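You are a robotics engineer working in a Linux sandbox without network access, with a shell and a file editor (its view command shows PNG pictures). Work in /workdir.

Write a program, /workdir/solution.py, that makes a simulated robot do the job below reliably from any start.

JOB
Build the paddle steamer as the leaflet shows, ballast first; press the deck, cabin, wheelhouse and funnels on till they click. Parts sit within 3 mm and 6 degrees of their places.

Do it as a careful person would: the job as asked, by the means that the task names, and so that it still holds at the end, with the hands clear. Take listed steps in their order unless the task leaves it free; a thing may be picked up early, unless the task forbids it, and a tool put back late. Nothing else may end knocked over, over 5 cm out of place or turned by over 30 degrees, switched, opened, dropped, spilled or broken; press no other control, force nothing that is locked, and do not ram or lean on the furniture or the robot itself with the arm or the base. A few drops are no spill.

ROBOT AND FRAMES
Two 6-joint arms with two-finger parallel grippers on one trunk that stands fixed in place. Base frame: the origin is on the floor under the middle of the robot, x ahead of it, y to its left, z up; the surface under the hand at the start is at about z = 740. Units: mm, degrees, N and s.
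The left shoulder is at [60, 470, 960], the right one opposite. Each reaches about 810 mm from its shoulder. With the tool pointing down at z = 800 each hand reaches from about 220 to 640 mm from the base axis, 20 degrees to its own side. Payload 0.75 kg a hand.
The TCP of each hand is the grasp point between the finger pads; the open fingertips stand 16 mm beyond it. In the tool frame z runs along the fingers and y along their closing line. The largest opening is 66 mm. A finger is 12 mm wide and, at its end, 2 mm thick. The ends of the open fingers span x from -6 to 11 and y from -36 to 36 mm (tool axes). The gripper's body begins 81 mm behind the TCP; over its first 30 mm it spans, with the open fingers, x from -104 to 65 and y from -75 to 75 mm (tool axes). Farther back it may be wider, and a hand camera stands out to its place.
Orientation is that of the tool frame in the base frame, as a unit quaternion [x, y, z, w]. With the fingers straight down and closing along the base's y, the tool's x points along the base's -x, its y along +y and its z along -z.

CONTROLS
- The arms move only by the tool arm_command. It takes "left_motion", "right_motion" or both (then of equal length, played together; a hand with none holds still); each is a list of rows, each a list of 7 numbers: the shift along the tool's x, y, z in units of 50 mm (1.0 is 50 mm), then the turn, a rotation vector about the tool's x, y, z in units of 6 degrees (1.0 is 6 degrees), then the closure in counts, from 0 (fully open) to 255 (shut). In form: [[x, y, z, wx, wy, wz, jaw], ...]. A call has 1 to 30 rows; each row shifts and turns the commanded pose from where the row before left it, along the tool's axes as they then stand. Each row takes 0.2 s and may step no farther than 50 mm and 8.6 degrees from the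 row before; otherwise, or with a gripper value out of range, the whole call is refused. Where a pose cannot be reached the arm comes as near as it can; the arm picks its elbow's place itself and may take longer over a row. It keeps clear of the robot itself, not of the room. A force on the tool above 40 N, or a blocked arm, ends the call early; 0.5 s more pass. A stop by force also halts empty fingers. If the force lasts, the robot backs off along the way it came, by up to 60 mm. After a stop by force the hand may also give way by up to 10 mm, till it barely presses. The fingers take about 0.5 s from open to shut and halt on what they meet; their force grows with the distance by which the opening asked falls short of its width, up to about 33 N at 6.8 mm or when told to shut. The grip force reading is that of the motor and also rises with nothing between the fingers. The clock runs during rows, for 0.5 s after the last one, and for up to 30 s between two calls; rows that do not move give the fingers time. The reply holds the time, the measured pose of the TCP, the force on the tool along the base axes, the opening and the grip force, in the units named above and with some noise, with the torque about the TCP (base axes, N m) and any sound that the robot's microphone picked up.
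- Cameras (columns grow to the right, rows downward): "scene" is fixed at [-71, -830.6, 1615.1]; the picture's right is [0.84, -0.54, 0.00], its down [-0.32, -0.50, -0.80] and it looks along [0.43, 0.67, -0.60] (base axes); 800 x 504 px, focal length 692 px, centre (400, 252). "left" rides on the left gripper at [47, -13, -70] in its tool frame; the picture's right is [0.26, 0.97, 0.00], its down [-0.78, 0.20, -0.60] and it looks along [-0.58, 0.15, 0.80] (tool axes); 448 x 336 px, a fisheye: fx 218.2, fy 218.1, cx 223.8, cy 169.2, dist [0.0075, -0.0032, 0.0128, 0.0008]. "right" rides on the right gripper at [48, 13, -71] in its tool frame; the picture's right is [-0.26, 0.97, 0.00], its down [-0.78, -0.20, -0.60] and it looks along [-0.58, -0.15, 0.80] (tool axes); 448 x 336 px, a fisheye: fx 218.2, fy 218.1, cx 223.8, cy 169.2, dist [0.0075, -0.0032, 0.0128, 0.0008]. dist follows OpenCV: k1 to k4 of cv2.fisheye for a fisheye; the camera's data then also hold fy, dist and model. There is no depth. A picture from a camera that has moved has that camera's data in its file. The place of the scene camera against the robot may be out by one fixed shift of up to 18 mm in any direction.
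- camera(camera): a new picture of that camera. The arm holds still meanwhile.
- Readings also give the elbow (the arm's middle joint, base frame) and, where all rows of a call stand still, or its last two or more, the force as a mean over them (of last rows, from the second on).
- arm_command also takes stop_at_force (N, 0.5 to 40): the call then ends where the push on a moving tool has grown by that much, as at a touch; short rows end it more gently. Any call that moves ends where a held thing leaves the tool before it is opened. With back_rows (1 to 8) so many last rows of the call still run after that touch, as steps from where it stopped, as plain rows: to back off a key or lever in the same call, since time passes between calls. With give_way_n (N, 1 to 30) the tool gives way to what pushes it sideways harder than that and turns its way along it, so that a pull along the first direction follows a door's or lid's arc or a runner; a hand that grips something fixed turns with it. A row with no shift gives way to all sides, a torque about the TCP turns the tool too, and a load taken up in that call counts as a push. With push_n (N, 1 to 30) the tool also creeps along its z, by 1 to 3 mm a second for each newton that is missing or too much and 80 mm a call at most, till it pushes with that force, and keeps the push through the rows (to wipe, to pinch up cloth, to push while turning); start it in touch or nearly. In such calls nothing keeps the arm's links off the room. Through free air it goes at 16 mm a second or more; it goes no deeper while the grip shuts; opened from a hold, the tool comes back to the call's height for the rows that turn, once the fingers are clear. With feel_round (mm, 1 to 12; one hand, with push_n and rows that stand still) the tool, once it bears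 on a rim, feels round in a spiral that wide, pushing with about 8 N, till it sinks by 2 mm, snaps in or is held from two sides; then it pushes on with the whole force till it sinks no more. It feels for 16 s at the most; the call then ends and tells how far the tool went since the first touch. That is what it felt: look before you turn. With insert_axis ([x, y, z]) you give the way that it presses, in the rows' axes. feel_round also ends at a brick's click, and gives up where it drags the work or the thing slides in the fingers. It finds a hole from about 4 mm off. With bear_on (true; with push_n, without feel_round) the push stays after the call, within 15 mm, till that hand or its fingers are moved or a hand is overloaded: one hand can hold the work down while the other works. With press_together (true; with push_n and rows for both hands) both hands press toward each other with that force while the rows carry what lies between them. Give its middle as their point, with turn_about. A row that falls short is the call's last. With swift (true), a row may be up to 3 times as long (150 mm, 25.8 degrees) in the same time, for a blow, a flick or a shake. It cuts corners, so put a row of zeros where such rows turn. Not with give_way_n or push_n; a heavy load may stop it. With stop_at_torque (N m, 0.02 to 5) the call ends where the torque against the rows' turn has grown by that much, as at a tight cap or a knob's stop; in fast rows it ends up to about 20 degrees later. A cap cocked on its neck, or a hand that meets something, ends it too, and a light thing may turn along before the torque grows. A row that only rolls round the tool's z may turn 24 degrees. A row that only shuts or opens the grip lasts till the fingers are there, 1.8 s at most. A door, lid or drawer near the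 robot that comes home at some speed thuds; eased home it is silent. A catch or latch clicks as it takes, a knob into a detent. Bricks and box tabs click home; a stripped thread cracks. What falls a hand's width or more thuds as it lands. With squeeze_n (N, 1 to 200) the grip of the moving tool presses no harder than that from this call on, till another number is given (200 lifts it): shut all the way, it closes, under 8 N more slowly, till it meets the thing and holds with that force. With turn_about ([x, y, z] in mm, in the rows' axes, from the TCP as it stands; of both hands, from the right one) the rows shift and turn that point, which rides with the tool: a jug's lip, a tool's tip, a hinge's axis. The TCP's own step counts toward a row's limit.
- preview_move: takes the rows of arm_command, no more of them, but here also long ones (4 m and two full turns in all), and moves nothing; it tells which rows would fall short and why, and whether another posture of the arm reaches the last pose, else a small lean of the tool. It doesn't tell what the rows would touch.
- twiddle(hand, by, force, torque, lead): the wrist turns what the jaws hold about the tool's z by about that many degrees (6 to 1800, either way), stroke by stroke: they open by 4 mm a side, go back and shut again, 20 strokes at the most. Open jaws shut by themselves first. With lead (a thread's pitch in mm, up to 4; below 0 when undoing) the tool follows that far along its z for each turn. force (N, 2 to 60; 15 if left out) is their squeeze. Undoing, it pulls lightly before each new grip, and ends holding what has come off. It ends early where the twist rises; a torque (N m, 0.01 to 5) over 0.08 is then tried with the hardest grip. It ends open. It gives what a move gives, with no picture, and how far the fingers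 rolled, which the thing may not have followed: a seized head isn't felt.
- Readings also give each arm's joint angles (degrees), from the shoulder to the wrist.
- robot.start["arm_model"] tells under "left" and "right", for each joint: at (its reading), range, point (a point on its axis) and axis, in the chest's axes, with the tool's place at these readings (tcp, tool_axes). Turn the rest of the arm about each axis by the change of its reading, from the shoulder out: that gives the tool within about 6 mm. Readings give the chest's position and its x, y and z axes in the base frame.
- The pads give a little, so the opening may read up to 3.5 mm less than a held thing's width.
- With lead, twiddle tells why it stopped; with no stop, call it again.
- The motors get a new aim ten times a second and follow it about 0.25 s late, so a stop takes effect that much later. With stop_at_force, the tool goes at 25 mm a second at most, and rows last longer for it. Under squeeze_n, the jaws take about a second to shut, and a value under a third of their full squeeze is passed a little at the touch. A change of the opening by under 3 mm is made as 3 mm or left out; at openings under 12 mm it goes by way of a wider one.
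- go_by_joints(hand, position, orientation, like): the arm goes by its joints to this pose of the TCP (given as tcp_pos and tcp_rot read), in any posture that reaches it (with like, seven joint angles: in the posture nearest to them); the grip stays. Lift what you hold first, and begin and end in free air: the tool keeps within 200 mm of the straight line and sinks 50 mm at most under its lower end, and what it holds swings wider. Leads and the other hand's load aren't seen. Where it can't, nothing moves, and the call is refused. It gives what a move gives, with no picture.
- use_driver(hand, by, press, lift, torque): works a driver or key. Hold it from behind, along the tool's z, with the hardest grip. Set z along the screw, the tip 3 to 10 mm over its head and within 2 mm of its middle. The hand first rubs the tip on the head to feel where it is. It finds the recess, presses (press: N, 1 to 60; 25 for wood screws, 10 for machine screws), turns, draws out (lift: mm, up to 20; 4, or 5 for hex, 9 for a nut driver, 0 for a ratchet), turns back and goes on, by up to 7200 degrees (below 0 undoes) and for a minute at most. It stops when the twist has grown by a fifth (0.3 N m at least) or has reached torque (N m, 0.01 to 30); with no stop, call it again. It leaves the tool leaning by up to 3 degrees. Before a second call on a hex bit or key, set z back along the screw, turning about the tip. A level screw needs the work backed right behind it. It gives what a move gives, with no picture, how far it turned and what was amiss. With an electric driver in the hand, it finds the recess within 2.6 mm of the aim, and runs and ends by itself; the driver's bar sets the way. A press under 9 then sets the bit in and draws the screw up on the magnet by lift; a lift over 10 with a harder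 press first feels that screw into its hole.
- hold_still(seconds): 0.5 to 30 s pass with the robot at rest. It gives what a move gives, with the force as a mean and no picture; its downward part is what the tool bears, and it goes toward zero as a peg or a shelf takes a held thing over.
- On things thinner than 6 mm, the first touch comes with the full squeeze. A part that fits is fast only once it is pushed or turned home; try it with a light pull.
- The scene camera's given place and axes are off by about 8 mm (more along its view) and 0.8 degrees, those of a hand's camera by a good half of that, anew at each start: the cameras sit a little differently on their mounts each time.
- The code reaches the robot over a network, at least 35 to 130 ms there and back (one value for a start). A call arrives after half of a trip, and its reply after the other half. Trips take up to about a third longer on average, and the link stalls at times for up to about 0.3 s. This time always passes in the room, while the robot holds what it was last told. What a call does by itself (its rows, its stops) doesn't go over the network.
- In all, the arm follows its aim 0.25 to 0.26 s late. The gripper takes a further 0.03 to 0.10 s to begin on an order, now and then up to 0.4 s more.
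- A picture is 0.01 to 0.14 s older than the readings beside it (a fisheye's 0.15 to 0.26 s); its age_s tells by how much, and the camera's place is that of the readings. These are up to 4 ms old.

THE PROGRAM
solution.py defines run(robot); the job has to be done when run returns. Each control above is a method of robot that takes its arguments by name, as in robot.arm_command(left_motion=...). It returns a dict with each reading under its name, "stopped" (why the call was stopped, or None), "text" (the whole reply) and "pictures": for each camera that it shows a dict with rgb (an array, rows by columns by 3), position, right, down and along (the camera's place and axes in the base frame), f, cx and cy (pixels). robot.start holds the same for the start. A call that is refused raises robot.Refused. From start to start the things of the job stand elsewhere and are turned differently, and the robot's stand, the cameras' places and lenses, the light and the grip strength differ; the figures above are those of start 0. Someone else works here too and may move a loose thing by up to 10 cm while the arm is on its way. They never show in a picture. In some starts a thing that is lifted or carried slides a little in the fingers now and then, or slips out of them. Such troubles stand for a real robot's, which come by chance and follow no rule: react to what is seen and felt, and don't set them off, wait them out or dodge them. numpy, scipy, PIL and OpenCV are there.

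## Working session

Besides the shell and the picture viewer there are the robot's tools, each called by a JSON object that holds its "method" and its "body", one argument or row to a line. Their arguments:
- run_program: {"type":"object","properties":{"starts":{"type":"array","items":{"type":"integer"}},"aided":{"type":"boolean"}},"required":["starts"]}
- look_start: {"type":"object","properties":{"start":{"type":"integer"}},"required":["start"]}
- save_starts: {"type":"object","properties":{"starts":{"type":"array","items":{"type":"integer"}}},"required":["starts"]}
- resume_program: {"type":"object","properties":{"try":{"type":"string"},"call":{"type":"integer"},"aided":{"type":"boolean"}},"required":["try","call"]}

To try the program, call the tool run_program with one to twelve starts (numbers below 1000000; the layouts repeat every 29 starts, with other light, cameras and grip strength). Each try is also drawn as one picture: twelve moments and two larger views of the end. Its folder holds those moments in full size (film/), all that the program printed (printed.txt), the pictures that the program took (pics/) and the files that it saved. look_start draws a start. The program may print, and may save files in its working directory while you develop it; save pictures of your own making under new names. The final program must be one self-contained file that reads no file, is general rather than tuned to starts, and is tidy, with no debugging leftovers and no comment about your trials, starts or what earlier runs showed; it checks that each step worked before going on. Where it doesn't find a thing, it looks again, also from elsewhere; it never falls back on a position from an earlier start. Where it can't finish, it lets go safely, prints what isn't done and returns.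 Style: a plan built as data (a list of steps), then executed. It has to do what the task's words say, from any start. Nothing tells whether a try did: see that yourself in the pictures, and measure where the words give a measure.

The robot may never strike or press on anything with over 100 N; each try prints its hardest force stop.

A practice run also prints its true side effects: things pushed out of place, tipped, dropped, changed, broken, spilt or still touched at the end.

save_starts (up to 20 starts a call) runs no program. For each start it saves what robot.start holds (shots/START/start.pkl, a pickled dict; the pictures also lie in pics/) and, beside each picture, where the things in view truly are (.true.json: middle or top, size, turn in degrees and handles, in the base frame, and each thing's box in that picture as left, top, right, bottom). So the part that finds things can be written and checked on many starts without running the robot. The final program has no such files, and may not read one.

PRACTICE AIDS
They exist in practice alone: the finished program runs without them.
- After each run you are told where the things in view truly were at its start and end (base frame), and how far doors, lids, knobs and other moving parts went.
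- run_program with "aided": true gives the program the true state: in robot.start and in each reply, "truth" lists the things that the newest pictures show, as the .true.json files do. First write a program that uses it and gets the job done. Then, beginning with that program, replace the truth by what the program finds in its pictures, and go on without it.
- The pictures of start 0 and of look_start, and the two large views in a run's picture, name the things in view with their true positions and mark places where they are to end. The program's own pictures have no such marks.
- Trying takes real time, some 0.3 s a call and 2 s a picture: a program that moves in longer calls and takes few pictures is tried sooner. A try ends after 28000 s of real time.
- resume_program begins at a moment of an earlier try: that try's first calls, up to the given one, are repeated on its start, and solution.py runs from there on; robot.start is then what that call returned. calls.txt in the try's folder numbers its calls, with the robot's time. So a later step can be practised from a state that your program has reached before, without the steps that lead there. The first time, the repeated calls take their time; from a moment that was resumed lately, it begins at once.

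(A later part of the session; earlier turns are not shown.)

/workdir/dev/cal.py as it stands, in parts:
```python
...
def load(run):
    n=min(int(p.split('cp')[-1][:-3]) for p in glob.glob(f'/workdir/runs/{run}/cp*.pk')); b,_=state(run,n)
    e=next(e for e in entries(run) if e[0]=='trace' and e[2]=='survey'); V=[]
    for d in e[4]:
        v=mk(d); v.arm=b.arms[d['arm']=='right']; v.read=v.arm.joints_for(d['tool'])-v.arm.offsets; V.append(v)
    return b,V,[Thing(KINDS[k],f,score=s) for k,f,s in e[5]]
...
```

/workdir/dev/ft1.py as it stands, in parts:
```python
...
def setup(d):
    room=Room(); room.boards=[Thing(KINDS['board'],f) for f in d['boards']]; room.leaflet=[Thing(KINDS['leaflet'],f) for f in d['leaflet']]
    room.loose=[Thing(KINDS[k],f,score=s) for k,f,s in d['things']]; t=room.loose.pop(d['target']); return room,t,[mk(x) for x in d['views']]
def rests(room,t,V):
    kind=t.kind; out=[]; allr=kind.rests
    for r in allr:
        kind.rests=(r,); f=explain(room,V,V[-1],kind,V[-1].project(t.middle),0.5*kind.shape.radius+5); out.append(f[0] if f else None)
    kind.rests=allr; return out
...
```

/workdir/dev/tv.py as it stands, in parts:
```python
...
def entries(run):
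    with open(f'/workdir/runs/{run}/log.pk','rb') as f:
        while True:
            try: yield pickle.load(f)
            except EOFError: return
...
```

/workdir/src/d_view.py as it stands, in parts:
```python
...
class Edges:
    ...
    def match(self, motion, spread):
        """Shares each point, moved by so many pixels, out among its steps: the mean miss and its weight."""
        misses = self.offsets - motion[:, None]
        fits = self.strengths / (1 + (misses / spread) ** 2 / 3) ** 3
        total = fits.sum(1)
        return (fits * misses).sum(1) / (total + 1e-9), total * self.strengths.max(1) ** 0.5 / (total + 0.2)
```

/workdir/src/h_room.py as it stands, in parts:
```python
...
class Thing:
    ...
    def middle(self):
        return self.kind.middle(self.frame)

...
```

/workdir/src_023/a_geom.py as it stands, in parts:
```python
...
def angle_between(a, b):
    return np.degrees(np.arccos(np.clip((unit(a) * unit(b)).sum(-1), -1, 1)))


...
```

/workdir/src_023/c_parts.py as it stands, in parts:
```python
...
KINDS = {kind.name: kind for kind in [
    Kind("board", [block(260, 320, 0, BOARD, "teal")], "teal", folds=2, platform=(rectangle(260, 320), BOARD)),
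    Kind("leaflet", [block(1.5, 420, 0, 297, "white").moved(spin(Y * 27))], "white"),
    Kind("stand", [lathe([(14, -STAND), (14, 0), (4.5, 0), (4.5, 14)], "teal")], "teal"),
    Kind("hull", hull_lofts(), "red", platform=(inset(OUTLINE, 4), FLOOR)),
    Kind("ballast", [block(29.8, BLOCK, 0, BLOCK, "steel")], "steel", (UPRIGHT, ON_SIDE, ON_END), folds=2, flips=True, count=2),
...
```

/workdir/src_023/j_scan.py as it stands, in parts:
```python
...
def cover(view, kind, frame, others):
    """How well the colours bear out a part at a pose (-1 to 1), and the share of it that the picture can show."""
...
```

View /workdir/v/m.png

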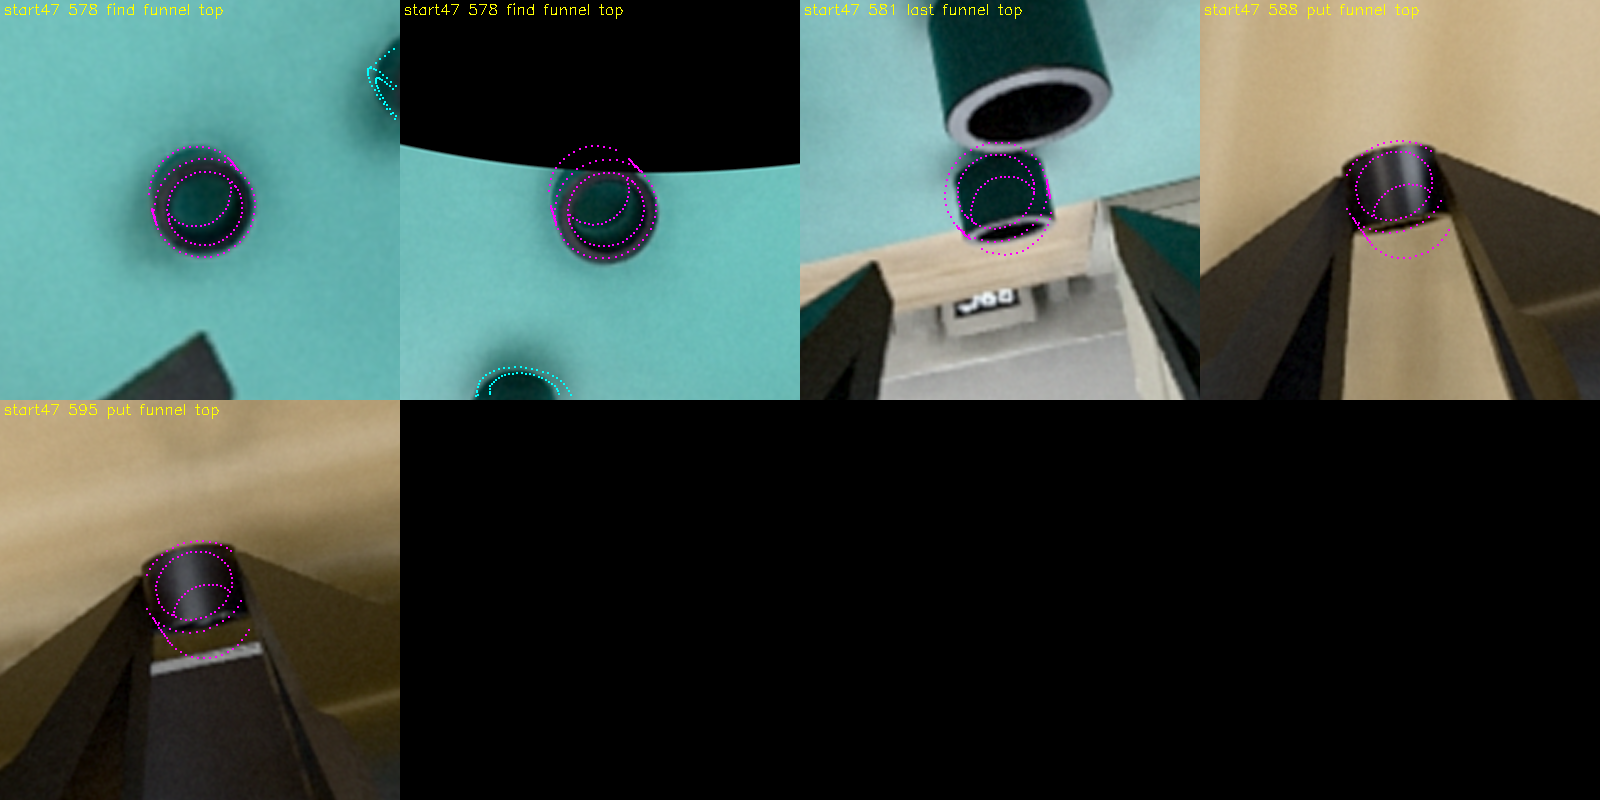

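```bash
cd /workdir/dev; export OMP_NUM_THREADS=1 OPENBLAS_NUM_THREADS=1; cat ../src/j_scan.py ../src/f_search.py ../src/e_fit.py; python - <<'E'
from tv import *
for e in entries('026_start47'):
    if e[0]=='trace' and e[5]:
        f=[(np.round(KINDS[k].middle(fr)).tolist(),round(float(angle_between(fr[:3,2],Z))),round(float(s),2)) for k,fr,s in e[5] if k=='funnel top']
        if f and e[2] in('counted','find','seek','scan','survey','last'): print(e[1],e[2],e[3],f)
E
python tv.py 026_start47 578
```

```text
# ---------------------------------------------------------------- keeping track of the loose parts

SEARCH_ORDER = ("hull", "deck", "cabin", "wheelhouse", "wheel", "lifebuoy", "funnel", "barrel", "mast", "pennant",
                "funnel top", "ballast")
GOOD = 1.2          # a score that leaves no doubt


def cover(view, kind, frame, others):
    """How well the colours bear out a part at a pose (-1 to 1), and the share of it that the picture can show."""
    corners = view.project(apply(frame, kind.shape.corners))
    step = max(0.8, np.ptp(corners, axis=0).max() / 45)
    grid = np.stack(np.meshgrid(*(np.arange(a - 4 * step, b + 5 * step, step) for a, b in zip(corners.min(0), corners.max(0)))), -1)
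    pixels = grid.reshape(-1, 2)
    rays = view.rays(pixels)
    depth, paints, _ = cast(view.eye, rays, [(kind.shape, frame)])
    other_depth, other_paints, _ = cast(view.eye, rays, others)
    clear, inside = view.shows(pixels) & (sample(view.open, pixels) > 0.5), np.isfinite(depth)
    shown = inside & clear & (depth < other_depth)
    filled = binary_fill_holes(inside.reshape(grid.shape[:2])).astype(np.uint8)
    ring = (cv2.dilate(filled, np.ones((9, 9))) > filled).ravel() & clear & (other_paints != kind.paint)
    telling = shown & (paints != "mirror")
    own = view.likeness(pixels[telling], paints[telling]) @ (other_paints[telling] != kind.paint) / (telling.sum() + 1)
    spill = 0.25 if kind.paint == "tan" else sample(view.like(kind.paint), pixels[ring]).sum() / (ring.sum() + 1)
    return own - spill, shown.sum() / (inside.sum() + 1)


def about_middle(kind, frame, covariance):
    """The covariance of a part's pose, from that of a frame at its middle."""
    arm = lever(frame[:3, 3] - kind.middle(frame))
    return arm @ covariance @ arm.T


def weigh(room, views, kind, guess, covariance, schedule=MEDIUM, but=None):
    """Fits a part to the pictures, and scores it by its edges and its colours."""
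    others = [thing.solid for thing in room.things if thing is not but and thing.score > thing.kind.least]
    found = fit(views, [(kind.shape, pose())], guess, about_middle(kind, guess, covariance), schedule, others,
                WOBBLE if len(views) > 1 else None, 160 * max(1, kind.shape.radius / 30))
    covers, shares = np.array([cover(view, kind, found.frame, others) for view in views]).T
    score = found.quality + covers @ shares / (shares.sum() + 1e-6) - 0.3 * max(0, 1.3 - shares.sum())
    return Thing(kind, found.frame, found.covariance, score)


def best_views(views, point, radius):
    """The pictures, three at the most, that show the surroundings of a point best."""
    around = point + 0.6 * radius * np.array([X, Y, -X, -Y, 0 * X])
    worth = [(view.shows(view.project(around)) * sample(view.open, view.project(around))).mean()
             / np.linalg.norm(point - view.eye) for view in views]
    return [views[number] for number in np.argsort(worth)[::-1][:3] if worth[number] > 1 / 650]


def patches(room, view, kind):
    """The patches of a kind's paint, of about its size, that nothing known explains: promise, middle pixel and radius."""
    mask, gap, speck = (view.like(kind.paint) * view.open > 0.5).astype(np.uint8), 5, 2
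    if kind.paint == "tan":         # the table has the same colour, but lacks the sharp shading
        mask, gap, speck = cv2.erode(mask, np.ones((5, 5))) * (view.crispness() > 0.4), 25, 11
    for thing in room.things:
        if thing.score > thing.kind.least and (thing.kind.paint != "tan" or kind.paint in ("tan", "brown")):
            drawn = silhouette(thing.kind, thing.frame, lambda points: view.project(points).clip(-999, 999), mask.shape)
            mask *= cv2.dilate(drawn, np.ones((7, 7))) == 0
    mask = cv2.morphologyEx(cv2.morphologyEx(mask, cv2.MORPH_CLOSE, np.ones((gap, gap))), cv2.MORPH_OPEN, np.ones((speck, speck)))
    found = []
    for outline in cv2.findContours(mask, cv2.RETR_EXTERNAL, cv2.CHAIN_APPROX_NONE)[0]:
        middle, radius = cv2.minEnclosingCircle(outline)
        spot = view.on_level(middle, TABLE + 20)
        scale = np.linalg.norm(spot - view.eye) / view.focal[0]
        share = cv2.contourArea(cv2.convexHull(outline)) * scale ** 2 / kind.bulk
        if (0.2 < share < 4 and scale < 1.6 and angle_between(view.eye - spot, Z) < 55
                and (spot[:2] > TABLE_FROM).all() and (spot[:2] < TABLE_TO).all()):
            crisp = np.percentile(sample(view.crispness(), outline[:, 0]), 30)
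            found.append((crisp * min(share, 0.8, 1.2 / share) / scale, np.array(middle), radius * scale))
    return found


def footings(room, view, kind, pixel, rest):
    """The heights, and leans over a board's edge, at which a part seen at that pixel may lie."""
    height = kind.middle(kind.resting(turn(rest), 0 * Z))[2]
    found = [(TABLE, None)] * bool(room.ground(view.on_level(pixel, TABLE + height), -15) == TABLE)
    for thing in room.platforms:
        spot = view.on_level(pixel, thing.level + height)
        beyond = thing.beyond(spot)
        if beyond.max() < 10 and room.ground(spot, -8) < thing.level + 3:
            found.append((thing.level, None))
        if thing in room.boards and -10 < beyond.max() < kind.shape.radius + 8:
            found.append((TABLE, turn(np.cross(Z, thing.outward[beyond.argmax()]) * np.degrees(BOARD / 1.3 / kind.shape.radius))))
        if thing in room.boards and beyond.max() < 0 and kind.name == "lifebuoy":
            found.append((thing.level + STAND, None))
    return found


def explain(room, views, view, kind, pixel, span):
    """The likeliest way for a part of that kind to lie where one of the pictures has that pixel."""
    views = list({view: 0, **dict.fromkeys(best_views(views, view.on_level(pixel, TABLE + 20), kind.shape.radius))})[:3]
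    found = []
    for rest in kind.rests:
        for ground, lean in footings(room, view, kind, pixel, rest):
            covariance = doubt([5, 5, 0.8], [0.7, 0.7, 15]) if lean is None else doubt([5, 5, 3], [8, 8, 15])
            for guess in guesses(view, kind, pixel, span, ground, rest, np.eye(3) if lean is None else lean):
                found.append(weigh(room, views, kind, guess, covariance))
                found[-1].score -= kind.odd * (rest != kind.rests[0]) + 0.07 * (rest == INVERTED) + 0.04 * (lean is not None)
    return sorted(found, key=lambda thing: -thing.score)[:1]


def scan(room, views):
    """Looks through the pictures for the parts that are still to be fitted and not well known yet."""
    for kind in (KINDS[name] for name in SEARCH_ORDER):
        tried = []
        while sum(thing.score > GOOD for thing in room.lying(kind)) < room.wanted(kind) and len(tried) < 8:
            options = [(promise, view, pixel, radius) for view in views for promise, pixel, radius in patches(room, view, kind)
                       if not any(view is other and np.linalg.norm(pixel - place) < 6 for other, place in tried)]
            if not options:
                break
            _, view, pixel, radius = max(options, key=lambda option: option[0])
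            tried.append((view, pixel))
            for thing in explain(room, views, view, kind, pixel, max(radius, kind.shape.radius) * 0.7):
                room.add(thing)


def review(room, views, target=None):
    """Brings the loose parts up to date with new pictures; the target is worked out afresh."""
    if not views:
        room.loose = [thing for thing in room.loose if thing is not target]
    for thing in [thing for thing in room.loose if thing is not target] + [target] * (target in room.loose):
        kind, others = thing.kind, [other.solid for other in room.things if other is not thing]
        near = [view for view in views if np.linalg.norm(thing.middle - view.eye) < 200 + kind.shape.radius
                and cover(view, kind, thing.frame, others)[1] > 0.7]
        if thing is target or (near and thing in room.loose):
            room.loose.remove(thing)
            near = near or views
            found = [weigh(room, near, kind, thing.frame, doubt([4, 4, 1], [1.5, 1.5, 5]))]
            if thing is target or found[0].score < kind.least:
                found[0].score -= 0.05
                found += explain(room, near, near[-1], kind, near[-1].project(thing.middle), 0.5 * kind.shape.radius + 5)
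            best = max(found, key=lambda thing: thing.score)
            if kind.name == "ballast":      # no picture tells on which side it lies, so what is known of that is kept
                best.frame = min(best.frame, best.frame @ QUARTER_ROLL, key=lambda frame: -abs(frame[:3, 2] @ thing.frame[:3, 2]))
            room.add(best)
    scan(room, views)
# ---------------------------------------------------------------- finding things in pictures


def silhouette(kind, frame, project, size):
    """A picture of the part's lofts, each in its own grey."""
    image = np.zeros(size, np.uint8)
    for number, loft in enumerate(kind.lofts):
        corners = np.round(project(apply(frame, loft.rings.reshape(-1, 3))) * 16).astype(np.int32)
        cv2.fillConvexPoly(image, cv2.convexHull(corners), 200 if number else 100, cv2.LINE_8, 4)
    return image


def grain(image, softness):
    """The strength and direction of an image's edges, in two channels that ignore which side is brighter."""
    image = np.atleast_3d(cv2.GaussianBlur(image.astype(np.float32), (0, 0), 0.7))
    across, down = (np.atleast_3d(cv2.Sobel(image, -1, *order)) / 8 for order in ((1, 0), (0, 1)))
    power = (across ** 2 + down ** 2).mean(2, keepdims=True)
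    return np.dstack([(across ** 2 - down ** 2).mean(2), (2 * across * down).mean(2)]) / (power + softness ** 2)


def guesses(view, kind, pixel, span, ground, rest=UPRIGHT, lean=np.eye(3), count=2):
    """The poses, lying on the ground within the span of where the pixel looks, that best explain the picture there."""
    height = kind.middle(kind.resting(lean @ turn(rest), ground * Z))[2]
    level = view.on_level(pixel, height)
    spot, cell = np.r_[level[:2], ground], kind.shape.radius / (26 if kind.shape.radius > 45 else 15)
    slant = np.linalg.norm(level - view.eye) / max(view.eye[2] - height, 1)
    half, slack = int(kind.shape.radius * min(slant, 2.2) * 1.15 / cell) + 3, int(span / cell) + 1
    steps = np.arange(-half - slack, half + slack + 1) * cell
    pixels = view.project(level + steps[None, :, None] * X + steps[:, None, None] * Y)
    open_ = view.shows(pixels) * sample(view.open, pixels)
    paint = (sample(view.like(kind.paint), pixels) - 0.5) * open_
    lines = grain(np.log(sample(view.rgb, pixels) + 30), 0.03) * cv2.erode(open_, np.ones((5, 5)))[..., None]
    scene = np.dstack([paint, cv2.GaussianBlur(lines, (0, 0), 1)]).astype(np.float32)

    def project(points):
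        rays = points - view.eye
        flat = view.eye + rays * ((height - view.eye[2]) / np.minimum(rays[:, 2:], -1))
        return np.clip((flat - level)[:, :2] / cell + half, -1000, 1000)

    upright = abs(turn(rest)[2, 2])
    arc = 360 / (kind.folds or 360) if upright > 0.99 else 180 if kind.flips and upright < 0.1 else 360
    found = []
    for yaw in np.arange(0, arc, 5 if kind.shape.radius > 100 else 15):
        frame = kind.resting(lean @ turn(Z * yaw) @ turn(rest), spot)
        drawn = painted = silhouette(kind, frame, project, (2 * half + 1,) * 2)
        if kind.paint == "steel":       # only its top shows the metal; the sides mirror the table
            painted = silhouette(kind, pose(Z * (2 * height - ground), np.diag([1, 1, 0])) @ frame, project, drawn.shape)
        inside, edges = (painted > 0).astype(np.float32), grain(drawn, 8)
        ring = cv2.dilate(inside, np.ones((5, 5))) - inside
        region = inside / (inside.sum() + 1) - ring / (ring.sum() + 1)
        template = np.dstack([region * (0.4 if kind.paint == "tan" else 1), edges / ((edges ** 2).sum() + 1)])
        _, score, _, place = cv2.minMaxLoc(cv2.matchTemplate(scene, template.astype(np.float32), cv2.TM_CCORR))
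        found.append((score, yaw, shifted(frame, np.r_[np.subtract(place, slack), 0] * cell)))
    best = []
    for _, yaw, frame in sorted(found, key=lambda entry: -entry[0]):
        if all(abs((yaw - other + arc / 2) % arc - arc / 2) > 25 for other, _ in best):
            best.append((yaw, frame))
    return [frame for _, frame in best[:count]]
# Schedules of (search reach, expected miss), both in pixels.
NEAR = ((4, 1.5), (3, 0.8))
MEDIUM = ((10, 4), (6, 2), *NEAR)
FAR = ((26, 10), (18, 7), (14, 5), *MEDIUM)


def doubt(shift, tilt, axes=None):
    """Covariance of a pose: deviations in mm and degrees, one for all three axes or one each."""
    scale = np.kron(np.eye(2), np.eye(3) if axes is None else axes) * np.r_[np.ones(3) * shift, np.ones(3) * tilt]
    return scale @ scale.T


def lever(offset):
    """Turns a small change of pose about one point into the same change about a point at that offset."""
    result = np.eye(6)
    result[:3, 3:] = np.radians(np.cross(np.eye(3), offset)).T
    return result


@dataclass
class Fit:
    frame: np.ndarray
    covariance: np.ndarray
    evidence: np.ndarray    # what the pictures alone tell, as an information matrix
    quality: float          # the share of the expected edges that the pictures bear out
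    length: float           # of the expected edges, in pixels


def fit(views, solids, guess, prior, schedule, others=(), wobble=None, limit=500, start=None):
    """Moves a rigid group of (shape, place) pairs till its edges lie on those in the pictures.

    prior is the covariance of the guess; wobble that of each camera's own pose, if it is uncertain.
    """
    frame = guess if start is None else start
    offsets = np.zeros((len(views), 6))
    belief = np.linalg.inv(prior)
    for reach, spread in schedule:
        found = []
        for view, offset in zip(views, offsets):
            seen = nudged(frame, offset)
            placed = [(shape, seen @ place) for shape, place in solids]
            found.append([])
            for solid in placed:
                edges = Edges(view, *solid, [*others, *(other for other in placed if other is not solid)], limit)
                if len(edges.points):
                    arms = apply(solid[1], edges.points) - seen[:3, 3]
                    found[-1].append((edges.search(reach), np.c_[edges.pull, np.radians(np.cross(arms, edges.pull))]))
        change, before = np.zeros(6), offsets.copy()
        for _ in range(4):
            evidence, pull, support, length, terms = np.zeros((6, 6)), np.zeros(6), 0, 1e-6, []
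            for view, groups, offset, old in zip(views, found, offsets, before):
                normal, right = np.zeros((6, 6)), np.zeros(6)
                for edges, slopes in groups:
                    misses, weights = edges.match(slopes @ (change + offset - old), spread)
                    support += edges.lengths @ np.where(edges.same, 0.25 * weights, weights)
                    length += edges.lengths @ np.where(edges.same, 0.08, 1)
                    weights = weights * edges.lengths * edges.clarity / (8 * spread ** 2)
                    normal += slopes.T @ (slopes * weights[:, None])
                    right += slopes.T @ (weights * misses)
                arm = lever(frame[:3, 3] - view.eye)
                slack = np.zeros((6, 6)) if wobble is None else arm @ wobble @ arm.T
                damp = np.linalg.inv(np.eye(6) + normal @ slack)
                terms.append((slack, damp @ (right + normal @ offset), damp @ normal))
                evidence, pull = evidence + terms[-1][2], pull + terms[-1][1]
            step = np.linalg.solve(evidence + belief, pull - belief @ (difference(frame, guess) + change))
            change += step
            offsets = np.array([slack @ (right - normal @ step) for slack, right, normal in terms])
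        frame = nudged(frame, change)
    return Fit(frame, np.linalg.inv(evidence + belief), evidence, support / length, length)
74 survey  [([661.0, -238.0, 759.0], 90, 0.99), ([605.0, -229.0, 755.0], 0, 1.07)]
80 find funnel top [([659.0, -238.0, 759.0], 90, 1.13), ([604.0, -228.0, 755.0], 0, 1.32)]
86 find funnel top [([603.0, -227.0, 755.0], 0, 1.23), ([661.0, -237.0, 755.0], 0, 1.15)]
86 counted  [([603.0, -227.0, 755.0], 0, 1.23), ([661.0, -237.0, 755.0], 0, 1.15)]
93 find hull [([603.0, -227.0, 755.0], 0, 1.23), ([661.0, -237.0, 755.0], 0, 1.15)]
117 find hull [([603.0, -227.0, 755.0], 0, 1.23), ([661.0, -237.0, 755.0], 0, 1.15)]
123 find ballast [([603.0, -227.0, 755.0], 0, 1.23), ([661.0, -237.0, 755.0], 0, 1.15)]
151 find ballast [([603.0, -227.0, 755.0], 0, 1.23), ([661.0, -237.0, 755.0], 0, 1.15)]
177 find wheel [([603.0, -227.0, 755.0], 0, 1.23), ([661.0, -237.0, 755.0], 0, 1.15)]
208 find deck [([603.0, -227.0, 755.0], 0, 1.23), ([661.0, -237.0, 755.0], 0, 1.15)]
218 find deck [([603.0, -227.0, 755.0], 0, 1.23), ([661.0, -237.0, 755.0], 0, 1.15)]
241 find deck [([603.0, -227.0, 755.0], 0, 1.23), ([661.0, -237.0, 755.0], 0, 1.15)]
283 find barrel [([603.0, -227.0, 755.0], 0, 1.23), ([661.0, -237.0, 755.0], 0, 1.15)]
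305 find barrel [([603.0, -227.0, 755.0], 0, 1.23), ([661.0, -237.0, 755.0], 0, 1.15)]
330 find lifebuoy [([661.0, -237.0, 755.0], 0, 1.15), ([606.0, -226.0, 755.0], 0, 1.26)]
358 find lifebuoy [([661.0, -237.0, 755.0], 0, 1.15), ([605.0, -228.0, 754.0], 1, 1.31)]
386 find cabin [([661.0, -237.0, 755.0], 0, 1.15), ([605.0, -228.0, 754.0], 1, 1.31)]
422 find funnel [([661.0, -237.0, 755.0], 0, 1.15), ([606.0, -228.0, 754.0], 0, 1.15)]
445 find funnel [([661.0, -237.0, 755.0], 0, 1.15), ([606.0, -228.0, 754.0], 0, 1.15)]
476 find funnel [([662.0, -238.0, 755.0], 0, 1.25), ([603.0, -229.0, 754.0], 0, 1.23)]
512 find wheelhouse [([662.0, -238.0, 755.0], 0, 1.25), ([603.0, -229.0, 754.0], 0, 1.23)]
551 find mast [([662.0, -238.0, 755.0], 0, 1.25), ([603.0, -229.0, 754.0], 0, 1.23)]
578 find funnel top [([604.0, -229.0, 754.0], 1, 1.21), ([659.0, -237.0, 759.0], 90, 1.03)]
581 last funnel top [([656.0, -236.0, 758.0], 90, 0.69)]
606 find funnel top [([604.0, -229.0, 754.0], 1, 1.21), ([244.0, -256.0, 747.0], 0, 1.37)]
609 last funnel top [([245.0, -257.0, 746.0], 0, 1.4)]
632 find funnel top [([604.0, -228.0, 755.0], 0, 1.34)]
635 last funnel top [([603.0, -228.0, 754.0], 0, 1.35)]
```

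View /workdir/v/m.png

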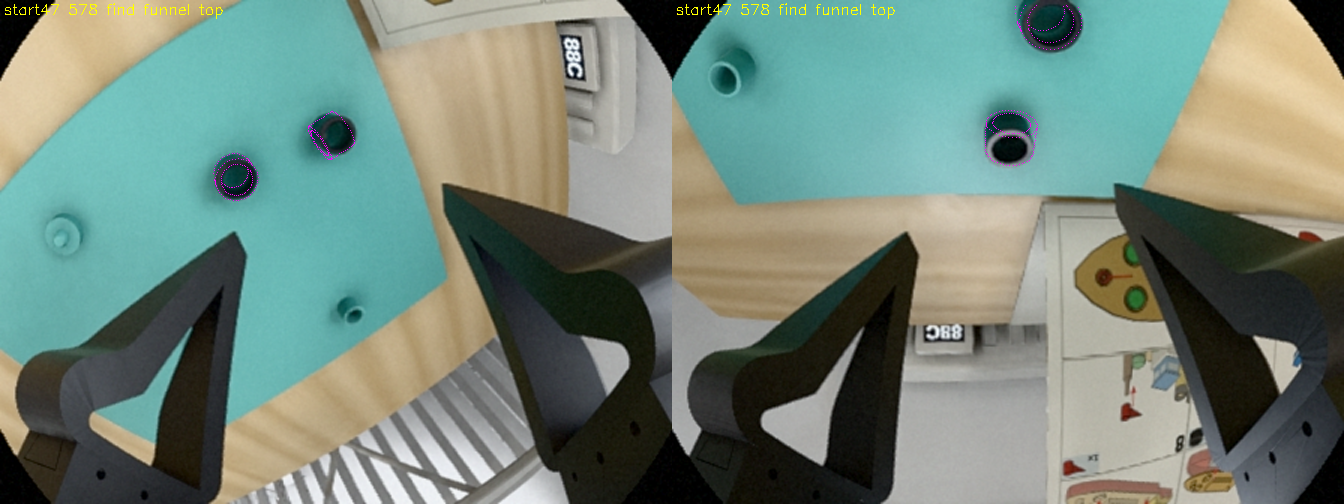

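```bash
cd /workdir/dev; export OMP_NUM_THREADS=1 OPENBLAS_NUM_THREADS=1; cat ../src/d_view.py; cat ds.py ft5.py
```

```text
# ---------------------------------------------------------------- pictures and edge fitting


# The ranges of hue, saturation and value in which each paint shows.
PAINTS = {
    "red": ((-25, 15), (0.25, 2), (0.08, 2)),
    "flag": ((-25, 27), (0.27, 2), (0.08, 2)),
    "orange": ((14, 35), (0.52, 2), (0.3, 2)),
    "brown": ((13, 52), (0.36, 2), (0.1, 0.5)),
    "tan": ((27, 54), (0.12, 0.85), (0.15, 2)),
    "yellow": ((42.5, 75), (0.6, 2), (0.15, 2)),
    "glare": ((43.5, 75), (0.35, 2), (0.58, 2)),
    "green": ((80, 163), (0.22, 2), (0.12, 2)),
    "teal": ((164, 195), (0.25, 2), (0.1, 2)),
    "blue": ((194, 232), (0.34, 2), (0.12, 2)),
    "pane": (None, (-1, 0.6), (0.2, 2)),
    "hoop": (None, (-1, 2), (-1, 0.33)),
    "glass": ((140, 225), (0.12, 2), (0.08, 2)),
    "white": (None, (-1, 0.25), (0.3, 2)),
    "steel": (None, (-1, 0.2), (0.2, 2)),
    "sky": ((203, 262), (-1, 0.38), (0.2, 2)),
    "black": (None, (-1, 2), (-1, 0.2)),
    "slate": (None, (-1, 0.4), (-1, 0.47)),
    "finger": (None, (-1, 2), (-1, 0.3)),
}
SHEEN = {"yellow": "glare", "steel": "sky", "black": "slate", "brown": "orange"}     # how a paint can look in the light


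def gloss(paints, normals):
    """Steel and black show their own colour only where they face up; elsewhere they mirror what they stand on."""
    return np.where(np.isin(paints, ("steel", "black")) & (normals[:, 2] < 0.7), "mirror", paints)


def camera_pose(picture):
    axes = np.array([picture["right"], picture["down"], picture["along"]]).T
    return pose(picture["position"], Rotation.from_matrix(axes).as_matrix())


class View:
    """One picture with its lens, and the camera's pose in the room (x right, y down, z along)."""

    def __init__(self, picture, gains=1):
        self.raw = picture["rgb"]
        self.develop(gains)
        self.fingers = []
        self.focal = np.array([picture["f"], picture.get("fy", picture["f"])])
        self.centre = np.array([picture["cx"], picture["cy"]])
        self.fisheye = picture.get("dist")
        self.frame = np.eye(4)
        self.size = np.array(self.rgb.shape[1::-1])
        self.open = np.ones(self.rgb.shape[:2], np.float32)     # where no finger is in the way

    def develop(self, gains):
        """Corrects the colours, and the exposure so that the table's wood is always equally bright."""
        rgb = np.ascontiguousarray(self.raw * gains, np.float32)
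        hue, saturation, value = cv2.split(cv2.cvtColor(cv2.GaussianBlur(rgb, (3, 3), 0.7) / 255, cv2.COLOR_RGB2HSV))
        wood = value[(abs(hue - 40) < 10) & (abs(saturation - 0.35) < 0.2) & (value > 0.25)]
        exposure = 0.68 / float(np.median(wood)) if len(wood) > 5000 else 1
        self.rgb, self.hsv, self.maps = rgb * exposure, (hue, saturation, value * exposure), {}

    @property
    def eye(self):
        return self.frame[:3, 3]

    def place(self, frame, shape, tool):
        """Sets the camera's pose, and the shape and pose of the fingers before it."""
        self.frame, self.fingers = frame, [(shape, tool)]
        share = np.linspace(0, 1, 6)[:, None, None, None]
        borders = shape.quads + (np.roll(shape.quads, -1, 1) - shape.quads) * share
        self.open = self.shows(np.indices(self.size).T, 1).astype(np.float32, order="C")
        self.open[-36:] = 0
        for border in self.project(apply(tool, borders.transpose(1, 2, 0, 3).reshape(len(shape.quads), -1, 3))):
            cv2.fillPoly(self.open, [np.round(border).astype(np.int32)], 0)
        self.open = cv2.erode(self.open, np.ones((3, 3)))

    def like(self, paint):
        """For each pixel, how well it matches the paint (0 to 1)."""
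        if paint == "buoy" and paint not in self.maps:
            near = cv2.dilate(self.like("orange"), np.ones((21, 21)))
            both = np.maximum(self.like("orange"), self.like("white") * near)
            self.maps[paint] = cv2.morphologyEx(both, cv2.MORPH_CLOSE, np.ones((4, 4)))
        if paint not in self.maps:
            hues, *ranges = PAINTS[paint]
            inside = [np.minimum(c - low, high - c) / 0.1 for c, (low, high) in zip(self.hsv[1:], ranges)]
            if hues:
                inside.append(((hues[1] - hues[0]) / 2 - abs((self.hsv[0] - sum(hues) / 2 + 180) % 360 - 180)) / 6)
            self.maps[paint] = np.clip(0.5 + np.min(inside, 0), self.like(SHEEN[paint]) if paint in SHEEN else 0, 1)
        return self.maps[paint]

    def crispness(self):
        """For each pixel, how sharp a change of colour runs through it (0 to 1)."""
        if "crisp" not in self.maps:
            self.maps["crisp"] = np.linalg.norm(grain(np.log(self.rgb + 25), 0.07), axis=2)
        return self.maps["crisp"]

    def likeness(self, pixels, paints):
        """How well each row of pixels matches its own paint."""
        result = np.zeros(pixels.shape[:-1])
        for paint in set(paints) - {"", "mirror"}:
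            result[paints == paint] = sample(self.like(paint), pixels[paints == paint])
        return result

    def _stretch(self, angle):
        return 1 + np.polyval([*self.fisheye[::-1], 0], angle * angle)

    def project(self, points):
        local = (points - self.eye) @ self.frame[:3, :3]
        if self.fisheye is None:
            scale = 1 / np.maximum(local[..., 2], 1e-3)
        else:
            off_axis = np.hypot(local[..., 0], local[..., 1]) + 1e-9
            angle = np.arctan2(off_axis, local[..., 2])
            scale = angle * self._stretch(np.minimum(angle, 1.3)) / off_axis
        return local[..., :2] * scale[..., None] * self.focal + self.centre

    def rays(self, pixels):
        plane = (np.asarray(pixels, float) - self.centre) / self.focal
        if self.fisheye is None:
            local = unit(np.concatenate([plane, np.ones_like(plane[..., :1])], -1))
        else:
            bent = np.linalg.norm(plane, axis=-1, keepdims=True) + 1e-9
            angle = bent
            for _ in range(5):
                angle = bent / self._stretch(angle)
            local = np.concatenate([plane / bent * np.sin(angle), np.cos(angle)], -1)
        return local @ self.frame[:3, :3].T

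    def on_level(self, pixels, height):
        """Where the pixels' rays come down to that height."""
        rays = self.rays(pixels)
        return self.eye + rays * ((height - self.eye[2]) / np.minimum(rays[..., 2:], -1e-3))

    def shows(self, pixels, margin=3):
        inside = ((pixels >= margin) & (pixels <= self.size - 1 - margin)).all(-1)
        if self.fisheye is not None:
            inside &= np.linalg.norm(pixels - self.centre, axis=-1) < self.size[0] / 2 + 8 - margin
        return inside


def sample(image, pixels):
    """The image's values at the pixels, interpolated."""
    flat = pixels.reshape(-1, 2).astype(np.float32)
    count = len(flat)
    grid = np.resize(flat if count else np.zeros((1, 2), np.float32), (count // 256 + 1, 256, 2))
    values = cv2.remap(image, grid, None, cv2.INTER_LINEAR, borderMode=cv2.BORDER_REPLICATE)
    return values.reshape(-1, *image.shape[2:])[:count].reshape(*pixels.shape[:-1], *image.shape[2:])


def cast(eye, rays, solids):
    """Where unit rays first meet one of the solids, given as (shape, frame): distance, paint and normal."""
    distance, paints, normals = np.full(len(rays), np.inf), np.full(len(rays), "", "U6"), np.zeros((len(rays), 3))
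    for shape, frame in solids:
        origin, local = apply(inverse(frame), eye), rays @ frame[:3, :3]
        reach = np.maximum(local @ (shape.middle - origin), 0)
        index = np.flatnonzero(np.linalg.norm(origin + local * reach[:, None] - shape.middle, axis=1) < shape.radius)
        if not len(index):
            continue
        depth = ((shape.quads[:, 0] - origin) * shape.normals).sum(1)
        front = np.flatnonzero(depth < 0)
        quads = shape.quads[front] - origin
        walls = np.cross(quads, np.roll(quads, -1, 1)).astype(np.float32)
        near = local[index].astype(np.float32)
        inside = near @ walls[:, 0].T <= 0
        for side in (1, 2, 3):
            inside &= near @ walls[:, side].T <= 0
        ray, face = np.nonzero(inside)
        ray, face = index[ray], front[face]
        hit = depth[face] / np.minimum((local[ray] * shape.normals[face]).sum(1), -1e-9)
        np.minimum.at(distance, ray, hit)
        first = hit == distance[ray]
        paints[ray[first]] = shape.colours[face[first]]
        normals[ray[first]] = shape.normals[face[first]] @ frame[:3, :3].T
    return distance, gloss(paints, normals), normals


class Edges:
    """Points on the visible edges of a shape, and the steps in the picture that may belong to them."""

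    def __init__(self, view, shape, frame, others=(), limit=500):
        self.view = view
        rays = unit(shape.points - apply(inverse(frame), view.eye))
        facing = -np.einsum("nij,nj->ni", shape.normals[shape.sides], rays)
        usable = np.where(shape.sharp, facing.max(1) > 0.06, (facing > 0).sum(1) == 1)
        index = np.flatnonzero(usable & view.shows(view.project(apply(frame, shape.points))))
        stride = max(1.0, len(index) / limit)
        index = index[(np.arange(int(len(index) / stride)) * stride).astype(int)]
        face = shape.sides[index, facing[index].argmax(1)]
        steps = shape.steps[index] * stride
        across = unit(np.cross(steps, rays[index]))
        across *= np.sign((across * (shape.points[index] - shape.quads[face].mean(1))).sum(1, keepdims=True))

        points = apply(frame, shape.points[index])
        beside = points + 0.2 * across @ frame[:3, :3].T - view.eye
        distance, behind, normals = cast(view.eye, unit(beside), [(shape, frame), *others, *view.fingers])
        beyond = distance - np.linalg.norm(beside, axis=1)
        own_normals = shape.normals[face] @ frame[:3, :3].T
        paints = gloss(shape.colours[face], own_normals)
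        same = behind == paints
        flush = same & (beyond < 1) & ((normals * own_normals).sum(1) > 0.95)
        keep = (beyond > -1) & ~flush
        brighter = own_normals[:, 2] - normals[:, 2]
        self.index, self.points = index[keep], shape.points[index[keep]]
        self.paints, self.behind, self.same = paints[keep], behind[keep], same[keep]
        self.brighter = np.where(same & (abs(brighter) > 0.5), np.sign(brighter), 0)[keep]

        points = points[keep]
        self.pixels = view.project(points)
        slope = (view.project(points[:, None] + 0.1 * np.eye(3)) - self.pixels[:, None]) / 0.1
        along = np.einsum("ni,nij->nj", steps[keep] @ frame[:3, :3].T, slope)
        normals = unit(along[:, ::-1] * [1, -1])
        pull = np.einsum("nij,nj->ni", slope, normals)
        sign = np.sign(((across[keep] @ frame[:3, :3].T) * pull).sum(1, keepdims=True))
        self.normals, self.pull = normals * sign, pull * sign      # outward; pixels per mm along them
        self.lengths = np.minimum(np.linalg.norm(along, axis=1), 6)

        # Edges that run close together blur into one, and tell less.
        a, b = cKDTree(self.pixels).query_pairs(5, output_type="ndarray").T
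        apart = abs(((self.pixels[a] - self.pixels[b]) * (self.normals[a] + self.normals[b]) / 2).sum(1))
        facing = (self.normals[a] * self.normals[b]).sum(1)
        apart = np.where(facing < -0.9, abs(((self.pixels[a] - self.pixels[b]) * self.normals[a]).sum(1)), apart)
        rivals = (facing < -0.9) | ((facing > 0.9) & (apart > 0.5))
        room = np.full(len(points), 5.0)
        np.minimum.at(room, np.r_[a[rivals], b[rivals]], np.tile(apart[rivals], 2))
        self.clarity = np.clip((room - 2) / 3, 0.12, 1)

    def search(self, reach, keep=4):
        """Finds the best steps along each normal: their offsets in pixels and their strengths (0 to 1)."""
        offsets = np.arange(-reach - 1.5, reach + 1.6, 0.5)
        line = self.pixels[:, None] + offsets[:, None] * self.normals[:, None]
        aside = (self.normals[:, ::-1] * [1, -1])[:, None]
        colour = sum(sample(self.view.rgb, line + k * aside) for k in (-1.2, 0, 1.2)) / 3
        change = colour[:, 3:] + colour[:, 2:-1] - colour[:, 1:-2] - colour[:, :-3]
        level = 40 + (colour[:, 3:] + colour[:, :-3]).mean(2) / 2
        steep = np.linalg.norm(change, axis=2)
        before, here, after = steep[:, :-2], steep[:, 1:-1], steep[:, 2:]
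        contrast = np.where((here >= before) & (here > after), here / level[:, 1:-1], 0)
        place = offsets[2:-3] + 0.25 + 0.25 * np.clip((after - before) / (2 * here - before - after + 1e-6), -1, 1)

        spots = self.pixels[:, None] + place[..., None] * self.normals[:, None]
        inner = self.view.likeness(spots - 1.7 * self.normals[:, None], self.paints)
        outer = self.view.likeness(spots + 1.7 * self.normals[:, None], np.where(self.behind == "mirror", "", self.paints))
        fitting = (0.1 + 0.9 * inner) * np.where(self.same[:, None], 0.2 + 0.8 * outer, 1 - 0.75 * outer)
        fitting[self.paints == "mirror"] = 0.6
        fitting[self.brighter[:, None] * change[:, 1:-1].sum(2) > 0] *= 0.1
        strengths = fitting * contrast ** 2 / (contrast ** 2 + 0.2 ** 2)
        best = np.argsort(-strengths, axis=1)[:, :keep]
        self.offsets, self.strengths = np.take_along_axis(place, best, 1), np.take_along_axis(strengths, best, 1)
        return self

    def match(self, motion, spread):
        """Shares each point, moved by so many pixels, out among its steps: the mean miss and its weight."""
        misses = self.offsets - motion[:, None]
        fits = self.strengths / (1 + (misses / spread) ** 2 / 3) ** 3
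        total = fits.sum(1)
        return (fits * misses).sum(1) / (total + 1e-9), total * self.strengths.max(1) ** 0.5 / (total + 0.2)
"""collects close views of loose parts with their truth -> close.pkl"""
from sv import *
out=[]
for run in sorted(os.listdir('/workdir/runs')):
    if run[:3]<'016' or not os.path.exists(f'/workdir/runs/{run}/log.pk'): continue
    truth={}; boards=None; cps=sorted(int(f[2:-3]) for f in os.listdir(f'/workdir/runs/{run}') if f.startswith('cp'))
    if not cps: continue
    st=pickle.load(open(f'/workdir/runs/{run}/cp{cps[0]}.pk','rb'))[0]
    boards=[b[3]['frame'][1] for b in st[3]['room'][3]['boards'][1]]; leaflet=[b[3]['frame'][1] for b in st[3]['room'][3]['leaflet'][1]]; recent=[]
    for e in entries(run):
        if e[0]=='call' and e[4].get('truth'): recent=recent[-1:]+[e[4]['truth']]
        if e[0]=='trace' and e[2]=='find' and len(e[4])==2 and not (run=='017_start10' and 470<e[1]<700):
            if run=='017_start10' and e[1]>700: boards=[pose([433,-351,740],turn(Z*-128))]
            V=[mk(d) for d in e[4]]; T=[Thing(KINDS[k],f,score=s) for k,f,s in e[5]]; c=[t for t in T if t.kind.name==e[3]]
            if not c: continue
            aimed=lambda p: sum(angle_between(p-v.eye,v.fingers[0][1][:3,:3]@(SIGHT*[1,1 if d['arm']=='left' else -1,1])) for v,d in zip(V,e[4]))
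            t=min(c,key=lambda t:aimed(t.middle)); tt=[u for r in recent for u in r if 'centre' in u and any(k in u['name'] for k in NAME) and kname(u)==e[3] and np.linalg.norm(u['centre']-t.middle)<25]
            if tt and aimed(t.middle)<30: out.append(dict(run=run,n=e[1],kind=e[3],views=e[4],things=e[5],target=T.index(t),truth=tt[-1],boards=boards,leaflet=leaflet))
pickle.dump(out,open('close.pkl','wb')); import collections; print(collections.Counter(o['kind'] for o in out))
"""margins between the true way of lying and the best other one"""
from ft1 import *
R={}
for d in D[int(sys.argv[1])::2]:
    if d['kind'] not in sys.argv[2:]: continue
    room,t,V=setup(d); F=[f for f in rests(room,t,V) if f]; tilt=d['truth']['tilt']
    fold=lambda a: min(a,180-a) if t.kind.flips else a
    ok=[f.score for f in F if abs(fold(angle_between(f.frame[:3,2],Z))-fold(tilt))<30]; no=[f.score for f in F if f.score not in ok]
    a,b=max(ok,default=0),max(no,default=0); R.setdefault(d['kind'],[]).append((a,a-b))
    if a-b<0.1 or a<t.kind.least+.05: print(d['run'],d['n'],d['kind'],tilt,'%.2f %.2f'%(a,b))
for k,a in R.items(): print(k,len(a),'score',np.percentile(np.array(a)[:,0],[0,10,50]),'margin',np.percentile(np.array(a)[:,1],[0,10,50]))
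```

```bash
cd /workdir/dev; export OMP_NUM_THREADS=1 OPENBLAS_NUM_THREADS=1; cat ft1.py; cat sv.py | head -20; ls -la close.pkl; du -sh ../runs; df -h /workdir | tail -1; time python ds.py; cat ../runs/02[3456]*/trace.txt | python -c "
import sys,re,numpy as np
R={};f=None
for l in sys.stdin:
    m=re.match(r'\d+ \d+s find (.*) score\[([\d. ]+)\]',l)
    if m: f=[float(x) for x in m[2].split()]
    m=re.match(r'\d+ \d+s last (.*) score\[([-\d.]+)\]',l)
    if m: R.setdefault(m[1],[]).append(float(m[2]))
for k,v in R.items(): print(k,len(v),np.sort(v)[:9],np.median(v))
"
```

```text
from tv import *
D=pickle.load(open('close.pkl','rb'))
def setup(d):
    room=Room(); room.boards=[Thing(KINDS['board'],f) for f in d['boards']]; room.leaflet=[Thing(KINDS['leaflet'],f) for f in d['leaflet']]
    room.loose=[Thing(KINDS[k],f,score=s) for k,f,s in d['things']]; t=room.loose.pop(d['target']); return room,t,[mk(x) for x in d['views']]
def rests(room,t,V):
    kind=t.kind; out=[]; allr=kind.rests
    for r in allr:
        kind.rests=(r,); f=explain(room,V,V[-1],kind,V[-1].project(t.middle),0.5*kind.shape.radius+5); out.append(f[0] if f else None)
    kind.rests=allr; return out
if __name__=='__main__':
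  for d in D:
    if d['kind'] not in sys.argv[1:]: continue
    room,t,V=setup(d); F=rests(room,t,V)
    print(d['run'],d['n'],d['kind'],'tilt',d['truth']['tilt'],'z',d['truth']['centre'][2],' '.join(f'{f.score:.2f}(t{angle_between(f.frame[:3,2],Z):.0f} z{f.middle[2]:.0f})' for f in F))
"""sv.py RUN..: survey and inventory against the truth"""
from tv import *
def truths(run,upto):
    T={}
    for e in entries(run):
        if e[0]=='call' and e[1]<=upto:
            for t in e[4].get('truth') or []:
                if 'centre' in t and any(k in t['name'] for k in NAME): T[(kname(t),*t['centre'])]=t
    return list(T.values())
def report(things,T):
    out=[]; used=[]
    for th in things:
        if th.kind.name in ('board','leaflet'): continue
        c=[t for t in T if kname(t)==th.kind.name]; t=min(c,key=lambda t:np.linalg.norm(t['centre']-th.middle)) if c else None
        if t and np.linalg.norm(t['centre']-th.middle)<25:
            used.append(t); tilt=angle_between(th.frame[:3,2],Z); tilt=abs(90-tilt) if th.kind.name=='wheel' else tilt
            dt=min(abs(tilt-t['tilt']),abs(180-tilt-t['tilt']) if th.kind.flips else 999); dz=th.middle[2]-t['centre'][2]
            bad=(dt>8 and th.kind.name!='ballast') or abs(dz)>(3.5 if th.kind.name!='deck' else 7)
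            out.append(f"{th.kind.name[-4:]} {th.score:.2f}"+(f" BAD(t{tilt:.0f}/{t['tilt']} dz{dz:.0f})" if bad else ''))
        else: out.append(f"EXTRA({th.kind.name} {th.score:.2f} {th.middle.round()})")
-rw-r--r-- 1 agent agent 328235837 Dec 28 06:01 close.pkl
6.4G	../runs
/dev/vda        252G  8.7G   73G  11% /
Counter({'funnel top': 137, 'funnel': 133, 'barrel': 117, 'ballast': 107, 'lifebuoy': 100, 'deck': 85, 'hull': 77, 'mast': 70, 'pennant': 61, 'wheelhouse': 49, 'cabin': 48, 'wheel': 38})
hull 28 [0.08 1.24 1.28 1.37 1.41 1.47 1.48 1.48 1.49] 1.54
ballast 75 [-0.08  0.95  1.03  1.1   1.18  1.19  1.22  1.23  1.24] 1.34
wheel 26 [1.17 1.39 1.42 1.43 1.43 1.43 1.45 1.45 1.49] 1.52
deck 57 [0.87 0.88 0.9  0.92 0.93 0.93 0.93 0.93 0.94] 1.03
barrel 59 [0.89 0.95 1.   1.01 1.03 1.06 1.08 1.09 1.1 ] 1.16
lifebuoy 53 [1.13 1.2  1.22 1.22 1.24 1.24 1.26 1.27 1.28] 1.32
cabin 26 [1.34 1.65 1.65 1.66 1.66 1.66 1.67 1.67 1.67] 1.685
funnel 123 [0.83 0.86 0.93 0.96 1.03 1.07 1.11 1.12 1.13] 1.39
wheelhouse 31 [1.13 1.2  1.24 1.27 1.27 1.27 1.27 1.29 1.31] 1.33
mast 24 [1.19 1.22 1.27 1.29 1.3  1.3  1.3  1.31 1.31] 1.32
funnel top 51 [0.69 1.09 1.14 1.2  1.22 1.24 1.24 1.25 1.25] 1.35
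pennant 27 [-0.09  1.15  1.21  1.28  1.31  1.35  1.36  1.37  1.37] 1.46
real	0m26.556s
user	0m16.679s
sys	0m7.569s
```

```bash
cd /workdir/dev; export OMP_NUM_THREADS=1 OPENBLAS_NUM_THREADS=1; python - <<'E'
import pickle
D=pickle.load(open('close.pkl','rb')); pickle.dump([d for d in D if d['kind']=='funnel top'],open('tops.pkl','wb'))
E
cat > ft6.py <<'E'
from tv import *
D=pickle.load(open('tops.pkl','rb'))
src=open('ft1.py').read(); exec(src[src.index('def setup'):src.index("if __name__")])
out=[]
for i,d in list(enumerate(D))[int(sys.argv[1])::2]:
    room,t,V=setup(d); F=rests(room,t,V); others=[u.solid for u in room.things]
    P=[]
    for f in F:
        c,s=np.array([cover(v,t.kind,f.frame,others) for v in V]).T; cv=c@s/s.sum(); raw=f.score+t.kind.odd*(f is F[1]); P+=[raw-cv,cv]
    out.append((i,d['truth']['tilt'],P,[f.frame for f in F]))
pickle.dump(out,open(f'ft6_{sys.argv[1]}.pkl','wb'))
E
python ft6.py 0 & python ft6.py 1; wait; cat > ft7.py <<'E'
from tv import *
D=pickle.load(open('tops.pkl','rb')); R=sorted(sum((pickle.load(open(f'ft6_{k}.pkl','rb')) for k in (0,1)),[]),key=lambda r:r[2][0]+r[2][1]-r[2][2]-r[2][3])
for i,t,P,F in R[:24]+[r for r in R[24:] if 30<r[1]<150]: print(i,D[i]['run'],D[i]['n'],'tilt',t,np.round(P,2),'margin %.2f'%(P[0]+P[1]-P[2]-P[3]))
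print(np.percentile([r[2] for r in R],[5,25,50,75,95],axis=0))
E
python ft7.py
```

```text
6 017_start10 751 tilt 90 [0.2  0.46 0.68 0.86] margin -0.89
8 017_start10 763 tilt 90 [0.2  0.5  0.67 0.88] margin -0.85
7 017_start10 757 tilt 90 [0.21 0.5  0.67 0.86] margin -0.82
53 023_start30 668 tilt 90 [0.28 0.59 0.79 0.88] margin -0.80
20 017_start10 867 tilt 90 [0.24 0.63 0.68 0.89] margin -0.70
11 017_start10 781 tilt 90 [0.24 0.65 0.66 0.9 ] margin -0.68
4 017_start10 739 tilt 90 [0.24 0.62 0.65 0.88] margin -0.67
10 017_start10 775 tilt 90 [0.24 0.64 0.65 0.89] margin -0.67
12 017_start10 791 tilt 90 [0.24 0.68 0.65 0.93] margin -0.65
13 017_start10 804 tilt 90 [0.23 0.64 0.64 0.87] margin -0.64
18 017_start10 840 tilt 90 [0.25 0.66 0.66 0.89] margin -0.64
16 017_start10 828 tilt 90 [0.25 0.66 0.64 0.9 ] margin -0.63
112 026_start47 578 tilt 0 [0.43 0.58 0.58 0.88] margin -0.44
119 026_start50 79 tilt 0 [0.47 0.59 0.59 0.84] margin -0.36
5 017_start10 745 tilt 0 [0.38 0.7  0.52 0.92] margin -0.36
24 019_start10 107 tilt 0 [0.37 0.68 0.51 0.9 ] margin -0.35
103 026_start45 786 tilt 0 [0.42 0.71 0.56 0.92] margin -0.34
102 026_start45 83 tilt 0 [0.46 0.71 0.59 0.92] margin -0.33
105 026_start46 111 tilt 0 [0.46 0.7  0.58 0.89] margin -0.32
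109 026_start46 732 tilt 0 [0.47 0.69 0.57 0.91] margin -0.32
106 026_start46 117 tilt 0 [0.49 0.68 0.61 0.87] margin -0.31
2 017_start10 702 tilt 0 [0.38 0.71 0.49 0.9 ] margin -0.30
3 017_start10 718 tilt 0 [0.39 0.71 0.51 0.88] margin -0.29
118 026_start49 660 tilt 0 [0.48 0.71 0.54 0.94] margin -0.28
[[0.24 0.63 0.49 0.75]
 [0.46 0.7  0.53 0.82]
 [0.53 0.73 0.56 0.86]
 [0.57 0.78 0.58 0.89]
 [0.61 0.82 0.65 0.92]]
```

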